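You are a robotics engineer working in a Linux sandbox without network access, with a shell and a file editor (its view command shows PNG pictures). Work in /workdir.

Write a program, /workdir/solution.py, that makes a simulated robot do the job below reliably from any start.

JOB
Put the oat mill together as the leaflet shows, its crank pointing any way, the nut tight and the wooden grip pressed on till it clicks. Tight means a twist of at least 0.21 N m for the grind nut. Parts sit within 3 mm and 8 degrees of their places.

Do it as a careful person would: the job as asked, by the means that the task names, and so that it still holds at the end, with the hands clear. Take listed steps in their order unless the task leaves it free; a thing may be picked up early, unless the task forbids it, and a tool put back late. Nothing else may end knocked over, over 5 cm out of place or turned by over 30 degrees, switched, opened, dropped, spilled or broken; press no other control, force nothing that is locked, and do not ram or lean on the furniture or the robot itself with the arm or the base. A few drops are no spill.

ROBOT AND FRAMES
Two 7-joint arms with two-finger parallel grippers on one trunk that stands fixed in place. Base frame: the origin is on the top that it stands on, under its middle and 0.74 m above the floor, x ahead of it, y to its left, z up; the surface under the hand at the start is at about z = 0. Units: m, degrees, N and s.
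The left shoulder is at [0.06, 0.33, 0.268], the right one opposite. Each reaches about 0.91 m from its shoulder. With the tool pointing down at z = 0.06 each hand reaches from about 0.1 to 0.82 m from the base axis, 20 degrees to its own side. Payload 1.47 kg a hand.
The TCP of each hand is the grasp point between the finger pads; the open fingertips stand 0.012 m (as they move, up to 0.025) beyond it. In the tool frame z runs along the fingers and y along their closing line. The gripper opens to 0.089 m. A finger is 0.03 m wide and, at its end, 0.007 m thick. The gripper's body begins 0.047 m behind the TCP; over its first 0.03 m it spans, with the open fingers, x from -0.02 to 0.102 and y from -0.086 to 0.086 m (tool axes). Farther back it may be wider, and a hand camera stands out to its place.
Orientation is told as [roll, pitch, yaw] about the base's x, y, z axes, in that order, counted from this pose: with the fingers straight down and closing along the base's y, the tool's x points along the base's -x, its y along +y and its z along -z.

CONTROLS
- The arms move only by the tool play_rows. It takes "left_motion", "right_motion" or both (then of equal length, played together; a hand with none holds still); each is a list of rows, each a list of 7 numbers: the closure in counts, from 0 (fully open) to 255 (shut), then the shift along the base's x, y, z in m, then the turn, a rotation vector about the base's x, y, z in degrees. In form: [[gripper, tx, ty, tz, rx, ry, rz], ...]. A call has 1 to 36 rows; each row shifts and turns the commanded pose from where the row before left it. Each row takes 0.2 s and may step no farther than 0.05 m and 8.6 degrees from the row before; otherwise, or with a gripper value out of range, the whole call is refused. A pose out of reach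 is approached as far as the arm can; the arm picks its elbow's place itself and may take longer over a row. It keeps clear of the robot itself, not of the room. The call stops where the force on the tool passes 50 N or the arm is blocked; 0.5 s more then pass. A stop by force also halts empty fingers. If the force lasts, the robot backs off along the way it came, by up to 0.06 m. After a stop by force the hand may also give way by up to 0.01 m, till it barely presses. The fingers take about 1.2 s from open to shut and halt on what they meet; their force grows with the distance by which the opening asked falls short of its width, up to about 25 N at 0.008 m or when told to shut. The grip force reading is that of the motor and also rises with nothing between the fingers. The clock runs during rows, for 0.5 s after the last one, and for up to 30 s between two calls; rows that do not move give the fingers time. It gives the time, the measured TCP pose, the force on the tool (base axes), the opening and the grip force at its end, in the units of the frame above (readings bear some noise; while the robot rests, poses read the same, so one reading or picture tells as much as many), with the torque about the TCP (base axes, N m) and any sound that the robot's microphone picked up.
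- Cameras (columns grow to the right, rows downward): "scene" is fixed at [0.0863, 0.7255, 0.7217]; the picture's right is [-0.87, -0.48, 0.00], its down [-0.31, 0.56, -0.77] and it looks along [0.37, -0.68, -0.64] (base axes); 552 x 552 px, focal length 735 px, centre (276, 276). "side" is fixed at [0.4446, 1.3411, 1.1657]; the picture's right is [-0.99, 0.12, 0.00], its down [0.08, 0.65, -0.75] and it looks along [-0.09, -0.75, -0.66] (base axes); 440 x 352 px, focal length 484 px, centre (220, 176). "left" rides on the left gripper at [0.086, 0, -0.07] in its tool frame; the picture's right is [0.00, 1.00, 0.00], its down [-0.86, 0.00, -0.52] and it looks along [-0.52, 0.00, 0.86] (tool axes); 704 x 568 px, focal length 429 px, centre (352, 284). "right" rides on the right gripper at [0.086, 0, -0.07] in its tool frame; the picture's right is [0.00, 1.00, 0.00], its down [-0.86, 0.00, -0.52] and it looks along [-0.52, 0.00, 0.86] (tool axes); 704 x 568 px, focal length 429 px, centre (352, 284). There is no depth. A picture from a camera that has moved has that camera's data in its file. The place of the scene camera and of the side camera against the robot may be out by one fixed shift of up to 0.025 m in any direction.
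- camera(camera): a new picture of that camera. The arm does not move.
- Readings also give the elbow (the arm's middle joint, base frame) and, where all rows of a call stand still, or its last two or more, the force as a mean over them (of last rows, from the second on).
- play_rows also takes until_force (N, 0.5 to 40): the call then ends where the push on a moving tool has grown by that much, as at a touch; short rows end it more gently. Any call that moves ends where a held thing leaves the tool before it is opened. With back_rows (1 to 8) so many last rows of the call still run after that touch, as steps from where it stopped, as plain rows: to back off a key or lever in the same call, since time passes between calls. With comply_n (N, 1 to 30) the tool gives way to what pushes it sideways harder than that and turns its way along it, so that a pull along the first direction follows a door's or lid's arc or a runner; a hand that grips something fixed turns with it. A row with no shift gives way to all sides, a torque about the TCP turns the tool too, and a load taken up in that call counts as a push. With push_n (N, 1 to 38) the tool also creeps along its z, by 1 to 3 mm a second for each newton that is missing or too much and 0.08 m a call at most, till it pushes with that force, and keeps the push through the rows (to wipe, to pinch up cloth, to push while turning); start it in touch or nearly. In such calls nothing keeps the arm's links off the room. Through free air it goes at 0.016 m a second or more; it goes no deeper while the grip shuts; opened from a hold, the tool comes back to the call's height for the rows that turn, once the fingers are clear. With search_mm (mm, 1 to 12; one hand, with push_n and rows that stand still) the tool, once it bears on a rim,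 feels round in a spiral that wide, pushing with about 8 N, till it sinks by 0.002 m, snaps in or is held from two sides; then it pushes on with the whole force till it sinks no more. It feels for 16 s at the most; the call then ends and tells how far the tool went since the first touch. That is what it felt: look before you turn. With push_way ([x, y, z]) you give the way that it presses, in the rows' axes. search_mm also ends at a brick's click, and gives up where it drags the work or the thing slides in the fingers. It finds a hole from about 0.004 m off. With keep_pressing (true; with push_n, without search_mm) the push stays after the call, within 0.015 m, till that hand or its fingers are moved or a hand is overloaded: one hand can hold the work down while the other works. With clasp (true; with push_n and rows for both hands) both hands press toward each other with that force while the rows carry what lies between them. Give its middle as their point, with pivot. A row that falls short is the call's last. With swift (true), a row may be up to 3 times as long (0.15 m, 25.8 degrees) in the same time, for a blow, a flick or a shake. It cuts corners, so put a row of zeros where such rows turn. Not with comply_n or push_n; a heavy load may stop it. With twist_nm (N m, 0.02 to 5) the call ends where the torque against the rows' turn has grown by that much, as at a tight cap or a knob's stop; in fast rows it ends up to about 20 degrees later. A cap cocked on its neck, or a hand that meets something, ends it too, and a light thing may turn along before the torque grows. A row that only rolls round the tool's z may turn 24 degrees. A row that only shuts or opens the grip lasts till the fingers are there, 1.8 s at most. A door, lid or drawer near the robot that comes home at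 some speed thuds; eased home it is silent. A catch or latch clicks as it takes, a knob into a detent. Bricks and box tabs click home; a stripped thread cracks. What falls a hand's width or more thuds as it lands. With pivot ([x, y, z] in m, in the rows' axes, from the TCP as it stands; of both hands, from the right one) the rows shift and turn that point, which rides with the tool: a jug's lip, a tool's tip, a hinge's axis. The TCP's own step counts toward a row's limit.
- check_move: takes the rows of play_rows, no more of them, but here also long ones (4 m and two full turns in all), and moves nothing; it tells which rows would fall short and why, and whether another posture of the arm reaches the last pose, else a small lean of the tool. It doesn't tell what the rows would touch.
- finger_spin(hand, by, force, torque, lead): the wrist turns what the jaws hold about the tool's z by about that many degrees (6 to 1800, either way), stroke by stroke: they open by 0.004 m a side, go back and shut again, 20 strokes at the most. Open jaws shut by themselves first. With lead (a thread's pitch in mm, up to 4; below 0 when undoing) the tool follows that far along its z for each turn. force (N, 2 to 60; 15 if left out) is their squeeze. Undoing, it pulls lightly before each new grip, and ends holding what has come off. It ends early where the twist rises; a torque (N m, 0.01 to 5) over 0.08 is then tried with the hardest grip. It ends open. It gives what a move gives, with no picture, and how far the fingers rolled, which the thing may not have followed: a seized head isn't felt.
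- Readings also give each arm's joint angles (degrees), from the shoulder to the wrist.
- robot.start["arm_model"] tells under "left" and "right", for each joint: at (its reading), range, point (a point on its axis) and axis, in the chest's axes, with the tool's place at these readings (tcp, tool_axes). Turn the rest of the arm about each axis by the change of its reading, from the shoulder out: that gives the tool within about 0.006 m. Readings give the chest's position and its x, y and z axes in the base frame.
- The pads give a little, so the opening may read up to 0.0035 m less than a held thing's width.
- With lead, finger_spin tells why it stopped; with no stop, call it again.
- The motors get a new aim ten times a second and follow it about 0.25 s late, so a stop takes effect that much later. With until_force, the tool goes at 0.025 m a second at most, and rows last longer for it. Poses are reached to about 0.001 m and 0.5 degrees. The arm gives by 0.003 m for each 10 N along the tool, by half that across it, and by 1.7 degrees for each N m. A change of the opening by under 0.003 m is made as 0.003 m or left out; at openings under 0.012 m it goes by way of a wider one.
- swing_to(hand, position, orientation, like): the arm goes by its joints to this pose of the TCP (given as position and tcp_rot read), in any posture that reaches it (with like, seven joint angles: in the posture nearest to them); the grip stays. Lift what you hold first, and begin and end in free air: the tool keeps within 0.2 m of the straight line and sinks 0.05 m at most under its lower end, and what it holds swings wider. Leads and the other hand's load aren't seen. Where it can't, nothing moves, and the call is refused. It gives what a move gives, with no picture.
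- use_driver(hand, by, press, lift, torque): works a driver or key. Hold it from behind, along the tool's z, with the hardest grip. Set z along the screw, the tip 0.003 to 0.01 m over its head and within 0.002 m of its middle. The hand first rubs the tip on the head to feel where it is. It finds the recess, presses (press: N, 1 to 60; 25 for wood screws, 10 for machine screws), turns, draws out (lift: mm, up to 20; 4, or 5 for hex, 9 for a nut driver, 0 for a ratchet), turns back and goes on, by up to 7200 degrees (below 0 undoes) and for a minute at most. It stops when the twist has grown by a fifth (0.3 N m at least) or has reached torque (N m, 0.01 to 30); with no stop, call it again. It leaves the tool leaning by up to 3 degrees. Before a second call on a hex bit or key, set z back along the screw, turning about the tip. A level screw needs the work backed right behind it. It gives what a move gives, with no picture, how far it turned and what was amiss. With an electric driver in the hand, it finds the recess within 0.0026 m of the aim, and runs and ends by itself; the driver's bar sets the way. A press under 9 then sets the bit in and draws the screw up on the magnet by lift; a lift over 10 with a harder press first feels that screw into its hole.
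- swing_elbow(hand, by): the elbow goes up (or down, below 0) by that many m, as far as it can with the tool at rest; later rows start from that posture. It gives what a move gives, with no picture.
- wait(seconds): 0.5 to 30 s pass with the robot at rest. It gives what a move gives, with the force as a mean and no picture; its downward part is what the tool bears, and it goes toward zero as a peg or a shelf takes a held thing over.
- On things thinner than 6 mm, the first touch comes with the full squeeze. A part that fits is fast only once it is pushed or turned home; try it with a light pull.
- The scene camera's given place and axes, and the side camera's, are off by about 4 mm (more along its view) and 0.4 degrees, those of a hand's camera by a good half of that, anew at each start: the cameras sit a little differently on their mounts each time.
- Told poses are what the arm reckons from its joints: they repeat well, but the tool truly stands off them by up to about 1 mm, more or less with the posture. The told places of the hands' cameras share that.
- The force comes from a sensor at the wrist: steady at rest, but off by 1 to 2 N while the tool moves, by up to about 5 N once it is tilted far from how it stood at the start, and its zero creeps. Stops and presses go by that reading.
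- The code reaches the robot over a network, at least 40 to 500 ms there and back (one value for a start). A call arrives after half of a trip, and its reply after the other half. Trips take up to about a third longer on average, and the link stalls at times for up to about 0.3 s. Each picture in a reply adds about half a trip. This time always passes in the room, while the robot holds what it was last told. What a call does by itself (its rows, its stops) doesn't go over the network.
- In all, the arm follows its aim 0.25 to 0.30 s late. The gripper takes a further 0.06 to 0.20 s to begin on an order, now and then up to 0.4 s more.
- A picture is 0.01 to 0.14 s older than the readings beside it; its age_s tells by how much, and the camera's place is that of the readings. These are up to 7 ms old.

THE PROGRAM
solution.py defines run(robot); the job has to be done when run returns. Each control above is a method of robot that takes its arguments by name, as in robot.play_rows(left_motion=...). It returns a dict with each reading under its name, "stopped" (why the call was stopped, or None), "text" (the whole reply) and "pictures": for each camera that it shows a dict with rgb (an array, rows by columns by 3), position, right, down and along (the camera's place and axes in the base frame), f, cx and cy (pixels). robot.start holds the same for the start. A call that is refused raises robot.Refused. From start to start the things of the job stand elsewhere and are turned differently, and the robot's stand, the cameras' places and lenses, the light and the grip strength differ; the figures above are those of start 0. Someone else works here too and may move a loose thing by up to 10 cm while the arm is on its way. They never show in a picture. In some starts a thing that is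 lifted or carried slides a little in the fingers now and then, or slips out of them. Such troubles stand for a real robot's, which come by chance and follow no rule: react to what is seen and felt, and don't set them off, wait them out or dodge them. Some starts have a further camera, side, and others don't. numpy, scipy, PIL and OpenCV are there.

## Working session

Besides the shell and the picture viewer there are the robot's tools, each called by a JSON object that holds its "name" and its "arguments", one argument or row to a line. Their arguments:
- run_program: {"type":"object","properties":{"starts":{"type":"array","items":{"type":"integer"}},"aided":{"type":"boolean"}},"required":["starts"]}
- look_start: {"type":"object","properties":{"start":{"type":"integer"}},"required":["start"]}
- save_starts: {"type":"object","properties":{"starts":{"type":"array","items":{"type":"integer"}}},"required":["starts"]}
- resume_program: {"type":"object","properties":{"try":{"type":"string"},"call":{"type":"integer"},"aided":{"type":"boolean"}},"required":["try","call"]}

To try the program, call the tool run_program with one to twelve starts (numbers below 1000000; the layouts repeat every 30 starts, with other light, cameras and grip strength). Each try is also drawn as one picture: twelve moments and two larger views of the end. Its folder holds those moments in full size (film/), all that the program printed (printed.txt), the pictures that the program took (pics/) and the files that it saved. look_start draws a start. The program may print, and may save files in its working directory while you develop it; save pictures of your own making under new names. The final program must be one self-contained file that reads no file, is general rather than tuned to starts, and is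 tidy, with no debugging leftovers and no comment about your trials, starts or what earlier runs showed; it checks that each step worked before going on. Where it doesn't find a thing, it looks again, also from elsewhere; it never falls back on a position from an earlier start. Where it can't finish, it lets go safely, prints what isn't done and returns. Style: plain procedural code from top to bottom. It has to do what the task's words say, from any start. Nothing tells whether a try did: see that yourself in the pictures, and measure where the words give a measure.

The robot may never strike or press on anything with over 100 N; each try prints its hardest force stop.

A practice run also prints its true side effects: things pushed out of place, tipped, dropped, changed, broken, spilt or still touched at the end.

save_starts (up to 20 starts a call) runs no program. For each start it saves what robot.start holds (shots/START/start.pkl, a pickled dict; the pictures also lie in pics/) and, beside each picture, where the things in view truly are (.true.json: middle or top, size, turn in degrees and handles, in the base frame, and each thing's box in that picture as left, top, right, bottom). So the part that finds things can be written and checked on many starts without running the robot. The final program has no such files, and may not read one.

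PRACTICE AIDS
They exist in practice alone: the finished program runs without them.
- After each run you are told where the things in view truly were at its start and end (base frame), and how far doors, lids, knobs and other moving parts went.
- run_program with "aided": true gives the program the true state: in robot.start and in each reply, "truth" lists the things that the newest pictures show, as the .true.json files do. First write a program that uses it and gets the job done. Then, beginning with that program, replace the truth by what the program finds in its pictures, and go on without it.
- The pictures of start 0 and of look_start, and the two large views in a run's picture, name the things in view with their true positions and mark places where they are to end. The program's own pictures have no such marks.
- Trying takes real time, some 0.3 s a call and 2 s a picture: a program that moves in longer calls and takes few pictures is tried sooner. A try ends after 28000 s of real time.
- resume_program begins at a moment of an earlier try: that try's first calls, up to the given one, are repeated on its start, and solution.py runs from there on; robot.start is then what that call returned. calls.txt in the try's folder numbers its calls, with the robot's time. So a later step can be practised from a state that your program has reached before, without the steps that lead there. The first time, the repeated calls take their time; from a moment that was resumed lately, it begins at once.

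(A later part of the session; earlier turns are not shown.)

View /workdir/v/a.png

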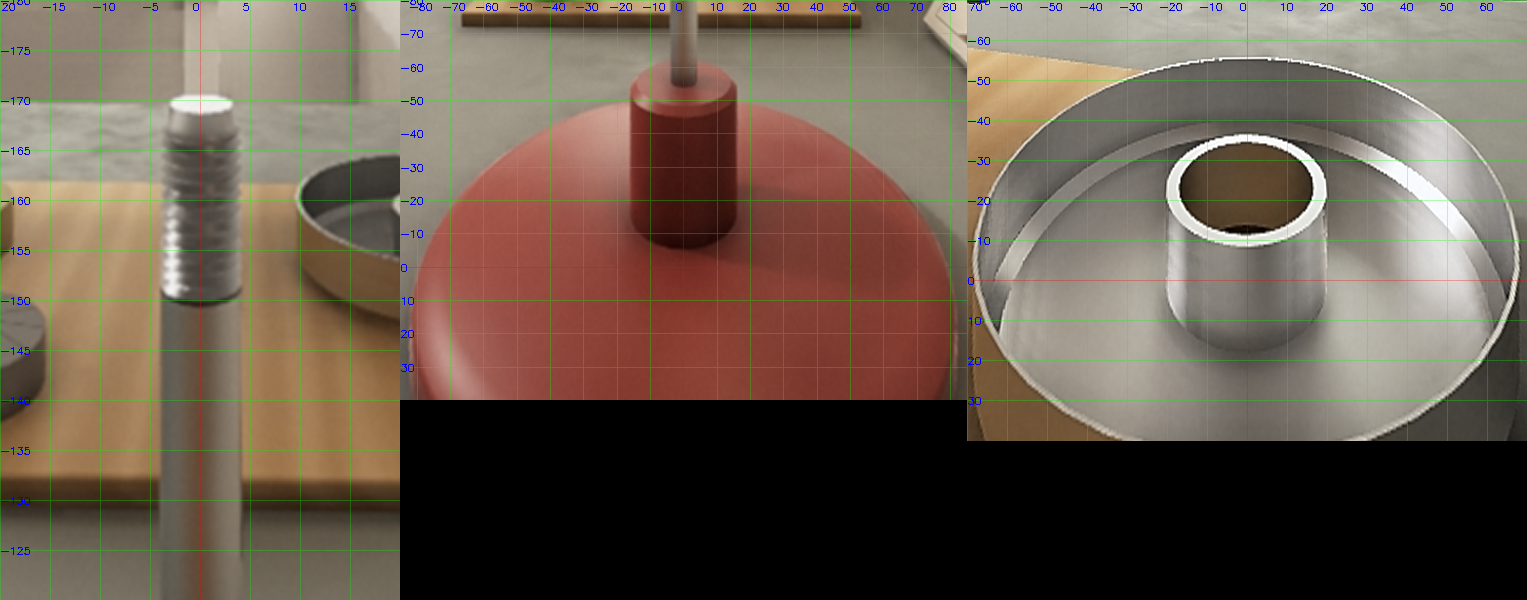

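```bash
cd /workdir && ls . src runs && cat build.sh && cat src/p0_head.py src/p1_arm.py
```

```text
.:
__pycache__
arm.py
build.sh
cal20.pkl
dev.py
dims.py
kin.py
lib.py
mont.py
ov_arm.py
pics
runs
shots
show_truth.py
show_truth2.py
solution.py
src
start0
v

runs:
003_start0
004_start7
005_start24
006_start12
006_start23
007_start20
008_start30
008_start31
008_start33
008_start34
008_start38
008_start45
008_start51
008_start59

src:
p0_head.py
p1_arm.py
p2_shapes.py
p3_vision.py
x_close.py
x_survey.py
#!/bin/bash
cd /workdir/src; cat "$@" > ../solution.py; python3 -m py_compile ../solution.py
"""Puts the oat mill together: pan, bed stone, sleeve, runner stone, hopper, crank, collar, nut, grip."""
import math

import cv2
import numpy as np
from scipy.spatial.transform import Rotation
import os, pickle, time  #DBG

EX, EY, EZ = np.eye(3)
HANDS = ("left", "right")
SIDE = {"left": -1, "right": 1}
TOOL_DOWN = np.diag([-1.0, 1.0, -1.0])
CAMERA_ON_TOOL = np.array([0.086, 0.0, -0.07])
FULL_OPENING = 0.0887


class Trouble(Exception):
    """A step did not work; the text says which."""


# ---------------------------------------------------------------- geometry

def turn(axis, degrees):
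    """Rotation matrix about an axis."""
    return Rotation.from_rotvec(unit(axis) * math.radians(degrees)).as_matrix()


def unit(v):
    v = np.asarray(v, float)
    return v / np.maximum(np.linalg.norm(v, axis=-1, keepdims=True), 1e-12)


def angle_between(a, b):
    return math.degrees(math.acos(np.clip(unit(a) @ unit(b), -1, 1)))


def rotvec(R):
    return Rotation.from_matrix(R).as_rotvec()


def from_rotvec(v):
    return Rotation.from_rotvec(v).as_matrix()


def upright_to(axis):
    """The smallest rotation that takes the vertical to this axis."""
    normal = np.cross(EZ, axis)
    return turn(normal if np.linalg.norm(normal) > 1e-9 else EX, angle_between(EZ, axis))


def heading(v):
    return math.degrees(math.atan2(v[1], v[0]))


def wrap(degrees, period=360.0):
    return (degrees + period / 2) % period - period / 2


def tool_rotation(yaw, lean=0.0):
    """Fingers down; lean tips the hand about its closing line so that the camera rises."""
    return turn(EZ, yaw) @ turn(EY, lean) @ TOOL_DOWN


def compose(a, b):
    """Pose b, given in the frame of pose a. A pose is (position, rotation)."""
    return a[0] + a[1] @ b[0], a[1] @ b[1]


def invert(a):
    return -a[1].T @ a[0], a[1].T


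def shifted(pose, shift):
    return pose[0] + np.asarray(shift, float), pose[1]


def between(a, b, share):
    return a[0] + (b[0] - a[0]) * share, from_rotvec(rotvec(b[1] @ a[1].T) * share) @ a[1]


# ---------------------------------------------------------------- the arms' kinematics and clearance

def forward(model, joints):
    """Joint points, joint axes, TCP and tool rotation for each row of joint angles."""
    change = np.radians(np.atleast_2d(joints) - model["at"])
    R = np.tile(np.eye(3), (len(change), 1, 1))
    t = np.tile(model["chest"], (len(change), 1))
    points, axes = [], []
    for j, (axis, point) in enumerate(zip(model["axis"], model["point"])):
        K = np.cross(np.eye(3), axis)
        points.append(R @ point + t)
        axes.append(R @ axis)
        a = change[:, j, None, None]
        R = R @ (np.eye(3) + np.sin(a) * K + (1 - np.cos(a)) * (K @ K))
        t = points[-1] - R @ point
    return np.stack(points, 1), np.stack(axes, 1), R @ model["tcp"] + t, R @ model["tool_axes"].T


def inverse(model, position, rotation, joints, rounds):
    """Least joint change that reaches the poses; also the miss and how far each is from a singular posture."""
    joints = np.array(joints, float)
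    for _ in range(rounds):
        points, axes, tcp, R = forward(model, joints)
        miss = np.hstack([position - tcp, 0.2 * rotvec(rotation @ R.transpose(0, 2, 1))])
        J = np.concatenate([np.cross(axes, tcp[:, None] - points), 0.2 * axes], 2)
        JJ = J.transpose(0, 2, 1) @ J
        step = (J @ np.linalg.solve(JJ + 1e-4 * np.eye(6), miss[..., None]))[..., 0]
        joints += np.degrees(step * np.minimum(1, 0.6 / (np.abs(step).max(1, keepdims=True) + 1e-9)))
    return joints, np.linalg.norm(miss, axis=1), np.sqrt(np.maximum(np.linalg.eigvalsh(JJ)[:, 0], 0))


ARM_RADII = np.array([0.05] * 5 + [0.048] * 5 + [0.05, 0.05, 0.045, 0.043, 0.04, 0.036, 0.036, 0.042, 0.042, 0.04])
UPPER_ARM, WRIST = slice(0, 9), slice(14, 20)


def arm_spheres(hand, points, axes, R):
    """Centres of the spheres that cover an arm, from its foot to its wrist."""
    s = SIDE[hand]
    shoulder, elbow, wrist = points[:, 1], points[:, 3], points[:, 4]
    upper, fore = s * axes[:, 2], s * axes[:, 4]
    at_shoulder, at_elbow, at_wrist = s * axes[:, 1], s * axes[:, 3], s * axes[:, 5]
    centres = [shoulder * [1, 1, k] for k in (0.1, 0.33, 0.55, 0.78, 1)]
    centres += [shoulder + 0.07 * at_shoulder, shoulder + 0.06 * at_shoulder + 0.08 * upper,
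                shoulder + 0.14 * upper, shoulder + 0.22 * upper,
                elbow + 0.025 * at_elbow, elbow - 0.07 * at_elbow,
                wrist - 0.25 * fore - 0.07 * at_elbow, wrist - 0.22 * fore, wrist - 0.16 * fore,
                wrist - 0.11 * fore - 0.015 * at_wrist, wrist - 0.07 * fore - 0.06 * at_wrist,
                wrist - 0.06 * at_wrist, wrist,
                points[:, 6] - 0.11 * R[:, :, 2], points[:, 6] - 0.05 * R[:, :, 2]]
    return np.stack(centres, 1)


def fingertip(opening):
    """How far the fingertips stand beyond the TCP."""
    return math.sqrt(0.055 ** 2 - (opening / 2 - 0.009) ** 2) - 0.03


def hand_spheres(opening):
    """Spheres (x, y, z, radius) that cover the gripper and its camera, in the tool frame."""
    tip, half = fingertip(opening), opening / 2
    balls = [(0.094, 0, -0.085, 0.021), (0.075, 0, -0.099, 0.007), (0.062, 0, -0.107, 0.007),
             (0.049, 0, -0.115, 0.007), (0, 0, -0.072, 0.024)]
    for s in (-1, 1):
        balls += [(x, s * (half + 0.0035), tip - z, 0.0035)
                  for x in (-0.012, -0.004, 0.004, 0.012) for z in (0.003, 0.011, 0.02, 0.03, 0.04)]
        balls += [(x, s * (half + 0.007), tip - z, 0.006) for x in (-0.005, 0.005) for z in (0.016, 0.027, 0.038)]
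        balls += [(0, s * (half + 0.012), tip - 0.05, 0.014), (0, s * (half + 0.03), tip - 0.07, 0.011),
                  (0, s * max(0.048, half + 0.034), -0.07, 0.011), (0, s * 0.03, -0.075, 0.026),
                  (0, s * 0.02, -0.105, 0.033), (0, s * 0.01, -0.145, 0.042)]
        balls += [(x, s * y, -0.06, 0.012) for x in (-0.013, 0.013) for y in (0.014, 0.042)]
        balls += [(-0.049, s * 0.007, z, 0.012) for z in (-0.092, -0.114)]
    return np.array(balls)


def tube(centre, R, outer, height, inner=-1.0, gap=0.0):
    """A cylinder about the z of R, hollow if inner is given; gap is the distance to keep from it."""
    return {"centre": np.asarray(centre, float), "R": R, "half": np.array([outer, inner, height / 2]),
            "round": True, "gap": gap}


def block(centre, R, size, gap=0.0):
    return {"centre": np.asarray(centre, float), "R": R, "half": np.asarray(size) / 2, "round": False, "gap": gap}


def clearance(centres, radii, solids):
    """For each set of spheres, the least distance to any of the solids."""
    least = np.full(len(centres), 1.0)
    low = centres.min((0, 1)) - 0.1
    high = centres.max((0, 1)) + 0.1
    for solid in solids:
        a, b, c = solid["half"]
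        reach = np.abs(solid["R"]) @ ((a, a, c) if solid["round"] else (a, b, c))
        if np.any(solid["centre"] + reach < low) or np.any(solid["centre"] - reach > high):
            continue
        local = (centres - solid["centre"]) @ solid["R"]
        if solid["round"]:
            r = np.hypot(local[..., 0], local[..., 1])
            out = [np.maximum(r - a, b - r), np.abs(local[..., 2]) - c]
        else:
            out = [np.abs(local[..., k]) - h for k, h in enumerate((a, b, c))]
        distance = np.sqrt(sum(np.maximum(o, 0) ** 2 for o in out)) + np.minimum(np.maximum.reduce(out), 0)
        least = np.minimum(least, (distance - radii).min(1) - solid["gap"])
    return least


def sphere_gap(a, radii_a, b, radii_b):
    squared = (a * a).sum(-1)[:, :, None] + (b * b).sum(-1)[:, None] - 2 * a @ b.transpose(0, 2, 1)
    return (np.sqrt(np.maximum(squared, 0)) - radii_a[:, None] - radii_b).min((1, 2))


def hand_clearance(positions, rotations, balls, solids):
    return clearance(balls[:, :3] @ rotations.transpose(0, 2, 1) + positions[:, None], balls[:, 3], solids)


def other_hand(hand):
    return HANDS[1 - HANDS.index(hand)]


def arm_clearance(world, hand, joints, balls, solids):
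    """Least distance of the arm's links to the solids, and of arm and hand to the robot itself."""
    points, axes, tcp, R = forward(world["model"][hand], joints)
    links = arm_spheres(hand, points, axes, R)
    large = balls[balls[:, 3] > 0.01]
    far_end = np.concatenate([links[:, WRIST], large[:, :3] @ R.transpose(0, 2, 1) + tcp[:, None]], 1)
    far_radii = np.concatenate([ARM_RADII[WRIST], large[:, 3]])
    least = np.minimum(clearance(links[:, 5:], ARM_RADII[5:], solids),
                       sphere_gap(far_end, far_radii, links[:, UPPER_ARM], ARM_RADII[UPPER_ARM]))
    least = np.minimum(least, sphere_gap(far_end[:, 6:], far_radii[6:], links[:, 9:14], ARM_RADII[9:14]))
    other = other_hand(hand)
    points, axes, tcp, R = forward(world["model"][other], joints_of(world, other))
    body = hand_spheres(FULL_OPENING)
    body = body[body[:, 3] > 0.005]
    its = np.concatenate([arm_spheres(other, points, axes, R), (body[:, :3] @ R[0].T + tcp)[None]], 1)
    mine = np.concatenate([links[:, 5:14], far_end], 1)
    return np.minimum(least, sphere_gap(mine, np.concatenate([ARM_RADII[5:14], far_radii]),
                                        its, np.concatenate([ARM_RADII, body[:, 3]])) - 0.01)


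def joint_strain(model, joints):
    """Zero for postures well inside the joint ranges, large near their ends."""
    low, high = model["range"].T
    room = np.minimum(joints - low, high - joints)
    comfort = np.array([40, 35, 40, 20, 40, 30, 45])
    return (np.maximum(1 - room / comfort, 0) ** 2).sum(1) * 4 + 100.0 * (room < comfort * 0.25).any(1)


def posture_seeds(world, hand, position):
    """Starting guesses that cover the elbow's and the wrist's choices."""
    azimuth = SIDE[hand] * heading(position - world["model"][hand]["point"][0])
    return np.array([[azimuth - 0.8 * swivel, -10, swivel, 135, roll, bend, 0]
                     for swivel in (-75, -35, 0, 35, 75)
                     for roll, bend in ((0, 55), (-80, 45), (80, 45), (-110, -25), (110, -25))])


def best_postures(world, hand, routes, costs, balls, solids, count=3):
    """Ranks routes (equally long lists of tool poses) with the posture in which each should begin."""
    model, now = world["model"][hand], joints_of(world, hand)
    seeds = [np.vstack([posture_seeds(world, hand, route[0][0]), now]) for route in routes]
    which = np.repeat(np.arange(len(routes)), len(seeds[0]))
    positions = np.array([[p for p, _ in route] for route in routes])
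    rotations = np.array([[R for _, R in route] for route in routes])
    joints = np.vstack(seeds)
    facing = forward(model, joints)[3].transpose(0, 2, 1) @ rotations[which, 0]
    joints[:, 6] += SIDE[hand] * np.degrees(np.arctan2(facing[:, 1, 0], facing[:, 0, 0]))
    first = joints = wrap(inverse(model, positions[which, 0], rotations[which, 0], joints, 22)[0])
    total = np.asarray(costs, float)[which] + np.abs(first - now) @ np.array([2, 2, 2, 1, 2, 1, 1]) / 900
    worst = np.zeros(len(which))
    for k in range(positions.shape[1]):
        before = joints
        joints, miss, manipulability = inverse(model, positions[which, k], rotations[which, k], joints, 5)
        room = arm_clearance(world, hand, joints, balls, solids)
        strain = joint_strain(model, joints) + (np.maximum(1 - room / 0.04, 0) * 1.5) ** 2
        strain += np.maximum(0.05 - manipulability, 0) * 50 + (joints[:, 2] / 120) ** 2 * 0.4
        strain += 100.0 * ((miss > 0.001) | (room < 0.004) | (np.abs(joints - before).max(1) > 45))
        worst = np.maximum(worst, strain)
        keep = worst < 50
        which, first, joints, total, worst = which[keep], first[keep], joints[keep], total[keep], worst[keep]
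        if not len(which):
            return []
    ranked = []
    for k in np.argsort(total + worst):
        if all(which[k] != index or np.abs(first[k] - q).max() > 40 for _, index, q in ranked):
            ranked.append((total[k] + worst[k], which[k], first[k]))
            if len(ranked) == count:
                break
    return ranked


def joint_path(world, hand, goal, balls, solids):
    """Postures that lead to the goal with room all along the way, or None."""
    model, start = world["model"][hand], joints_of(world, hand)

    def room_along(*stops):
        joints = np.vstack([np.linspace(a, b, 3 + int(np.abs(b - a).max() / 5)) for a, b in zip(stops, stops[1:])])
        _, _, tcp, R = forward(model, joints)
        room = np.minimum(hand_clearance(tcp, R, balls, solids), arm_clearance(world, hand, joints, balls, solids))
        from_ends = np.minimum(np.abs(joints - start).max(1), np.abs(joints - goal).max(1))
        wanted = np.minimum(0.022, min(room[0], room[-1]) - 0.002 + from_ends * 0.0006)
        return (room - wanted).min() >= 0

    if room_along(start, goal):
        return [goal]
    rng = np.random.default_rng(0)
    low, high = model["range"].T
    for spread in (8, 16, 28, 45):
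        for _ in range(30):
            offset = rng.normal(0, spread, 7)
            share = rng.uniform(0, 0.5, 7)
            stops = [np.clip(start + (goal - start) * s + offset, low + 8, high - 8) for s in (share, 1 - share)]
            if room_along(start, *stops, goal):
                return stops + [goal]
    return None


# ---------------------------------------------------------------- moving

def joints_of(world, hand):
    return np.array(world["reading"][hand + "_joint angles"], float)


def tool_pose(world, hand):
    reading = world["reading"]
    R = Rotation.from_euler("xyz", reading[hand + "_tcp_rot"], degrees=True).as_matrix() @ TOOL_DOWN
    return np.array(reading[hand + "_position"], float), R


def force_on(world, hand):
    return np.array(world["reading"][hand + "_force"], float)


def opening_of(world, hand):
    return world["reading"][hand + "_grip_width"]


def rows_to(world, hand, pose, step):
    position, R = tool_pose(world, hand)
    shift, spin = pose[0] - position, np.degrees(rotvec(pose[1] @ R.T))
    count = max(1, math.ceil(np.linalg.norm(shift) / step), math.ceil(np.linalg.norm(spin) / 7))
    return [[world["closure"][hand], *map(float, shift / count), *map(float, spin / count)]] * count


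def play(robot, world, hand, rows, **options):
    """Plays rows; tells why they stopped, if they did."""
    for k in range(0, len(rows), 36):
        world["reading"] = robot.play_rows(**{hand + "_motion": rows[k:k + 36]}, **options)
        world["heard"] += world["reading"]["text"]
        if world["reading"]["stopped"]:
            return world["reading"]["stopped"]
    return None


def move(robot, world, hand, pose, step=0.025, **options):
    """A straight move of the tool."""
    return play(robot, world, hand, rows_to(world, hand, pose, step), **options)


def swing(robot, world, hand, path):
    """Follows a list of postures in short swings; tells whether it arrived."""
    model = world["model"][hand]
    for goal in path:
        start = joints_of(world, hand)
        count = math.ceil(np.max(np.abs(goal - start) / (40, 40, 40, 40, 55, 55, 100)))
        for joints in np.linspace(start, goal, count + 1)[1:]:
            _, _, tcp, R = forward(model, joints)
            angles = Rotation.from_matrix(R[0] @ TOOL_DOWN).as_euler("xyz", degrees=True)
            try:
                world["reading"] = robot.swing_to(hand=hand, position=tcp[0].tolist(), orientation=angles.tolist(),
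                                                  like=joints.tolist())
            except robot.Refused as refusal:
                log("swing refused", refusal, joints)  #DBG
                return False
            world["heard"] += world["reading"]["text"]
            if world["reading"]["stopped"] or np.abs(joints_of(world, hand) - joints).max() > 15:
                log("swing off", world["reading"]["stopped"], joints, joints_of(world, hand))  #DBG
                return False
    return True


def go_to_best(robot, world, hand, routes, costs, balls, solids):
    """Swings to the beginning of the best route that the arm can follow; gives its index or None."""
    order = np.argsort(costs)
    for batch in (order[:40], order[40:120], order[120:280]):
        if not len(batch):
            break
        ranked = best_postures(world, hand, [routes[k] for k in batch], np.asarray(costs)[batch], balls, solids, 5)
        for cost, index, posture in ranked:
            path = joint_path(world, hand, posture, balls, solids)
            log("  posture", hand, round(cost, 2), posture.round(), "path", path and len(path))  #DBG
            if path and swing(robot, world, hand, path):
                return batch[index]
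    return None


def new_world(robot):
    models = {}
    for hand in HANDS:
        told = robot.start["arm_model"][hand]
        model = {key: np.array(told[key], float) for key in ("at", "range", "point", "axis", "tcp", "tool_axes")}
        model["axis"] = unit(model["axis"])
        model["chest"] = np.array(robot.start["chest position"], float)
        models[hand] = model
    return {"model": models, "reading": robot.start, "heard": "", "closure": {hand: 0 for hand in HANDS}}


def log(*a):  #DBG
    np.set_printoptions(precision=4, suppress=True, linewidth=200)  #DBG
    print(*a, file=open("log.txt", "a"))  #DBG
```

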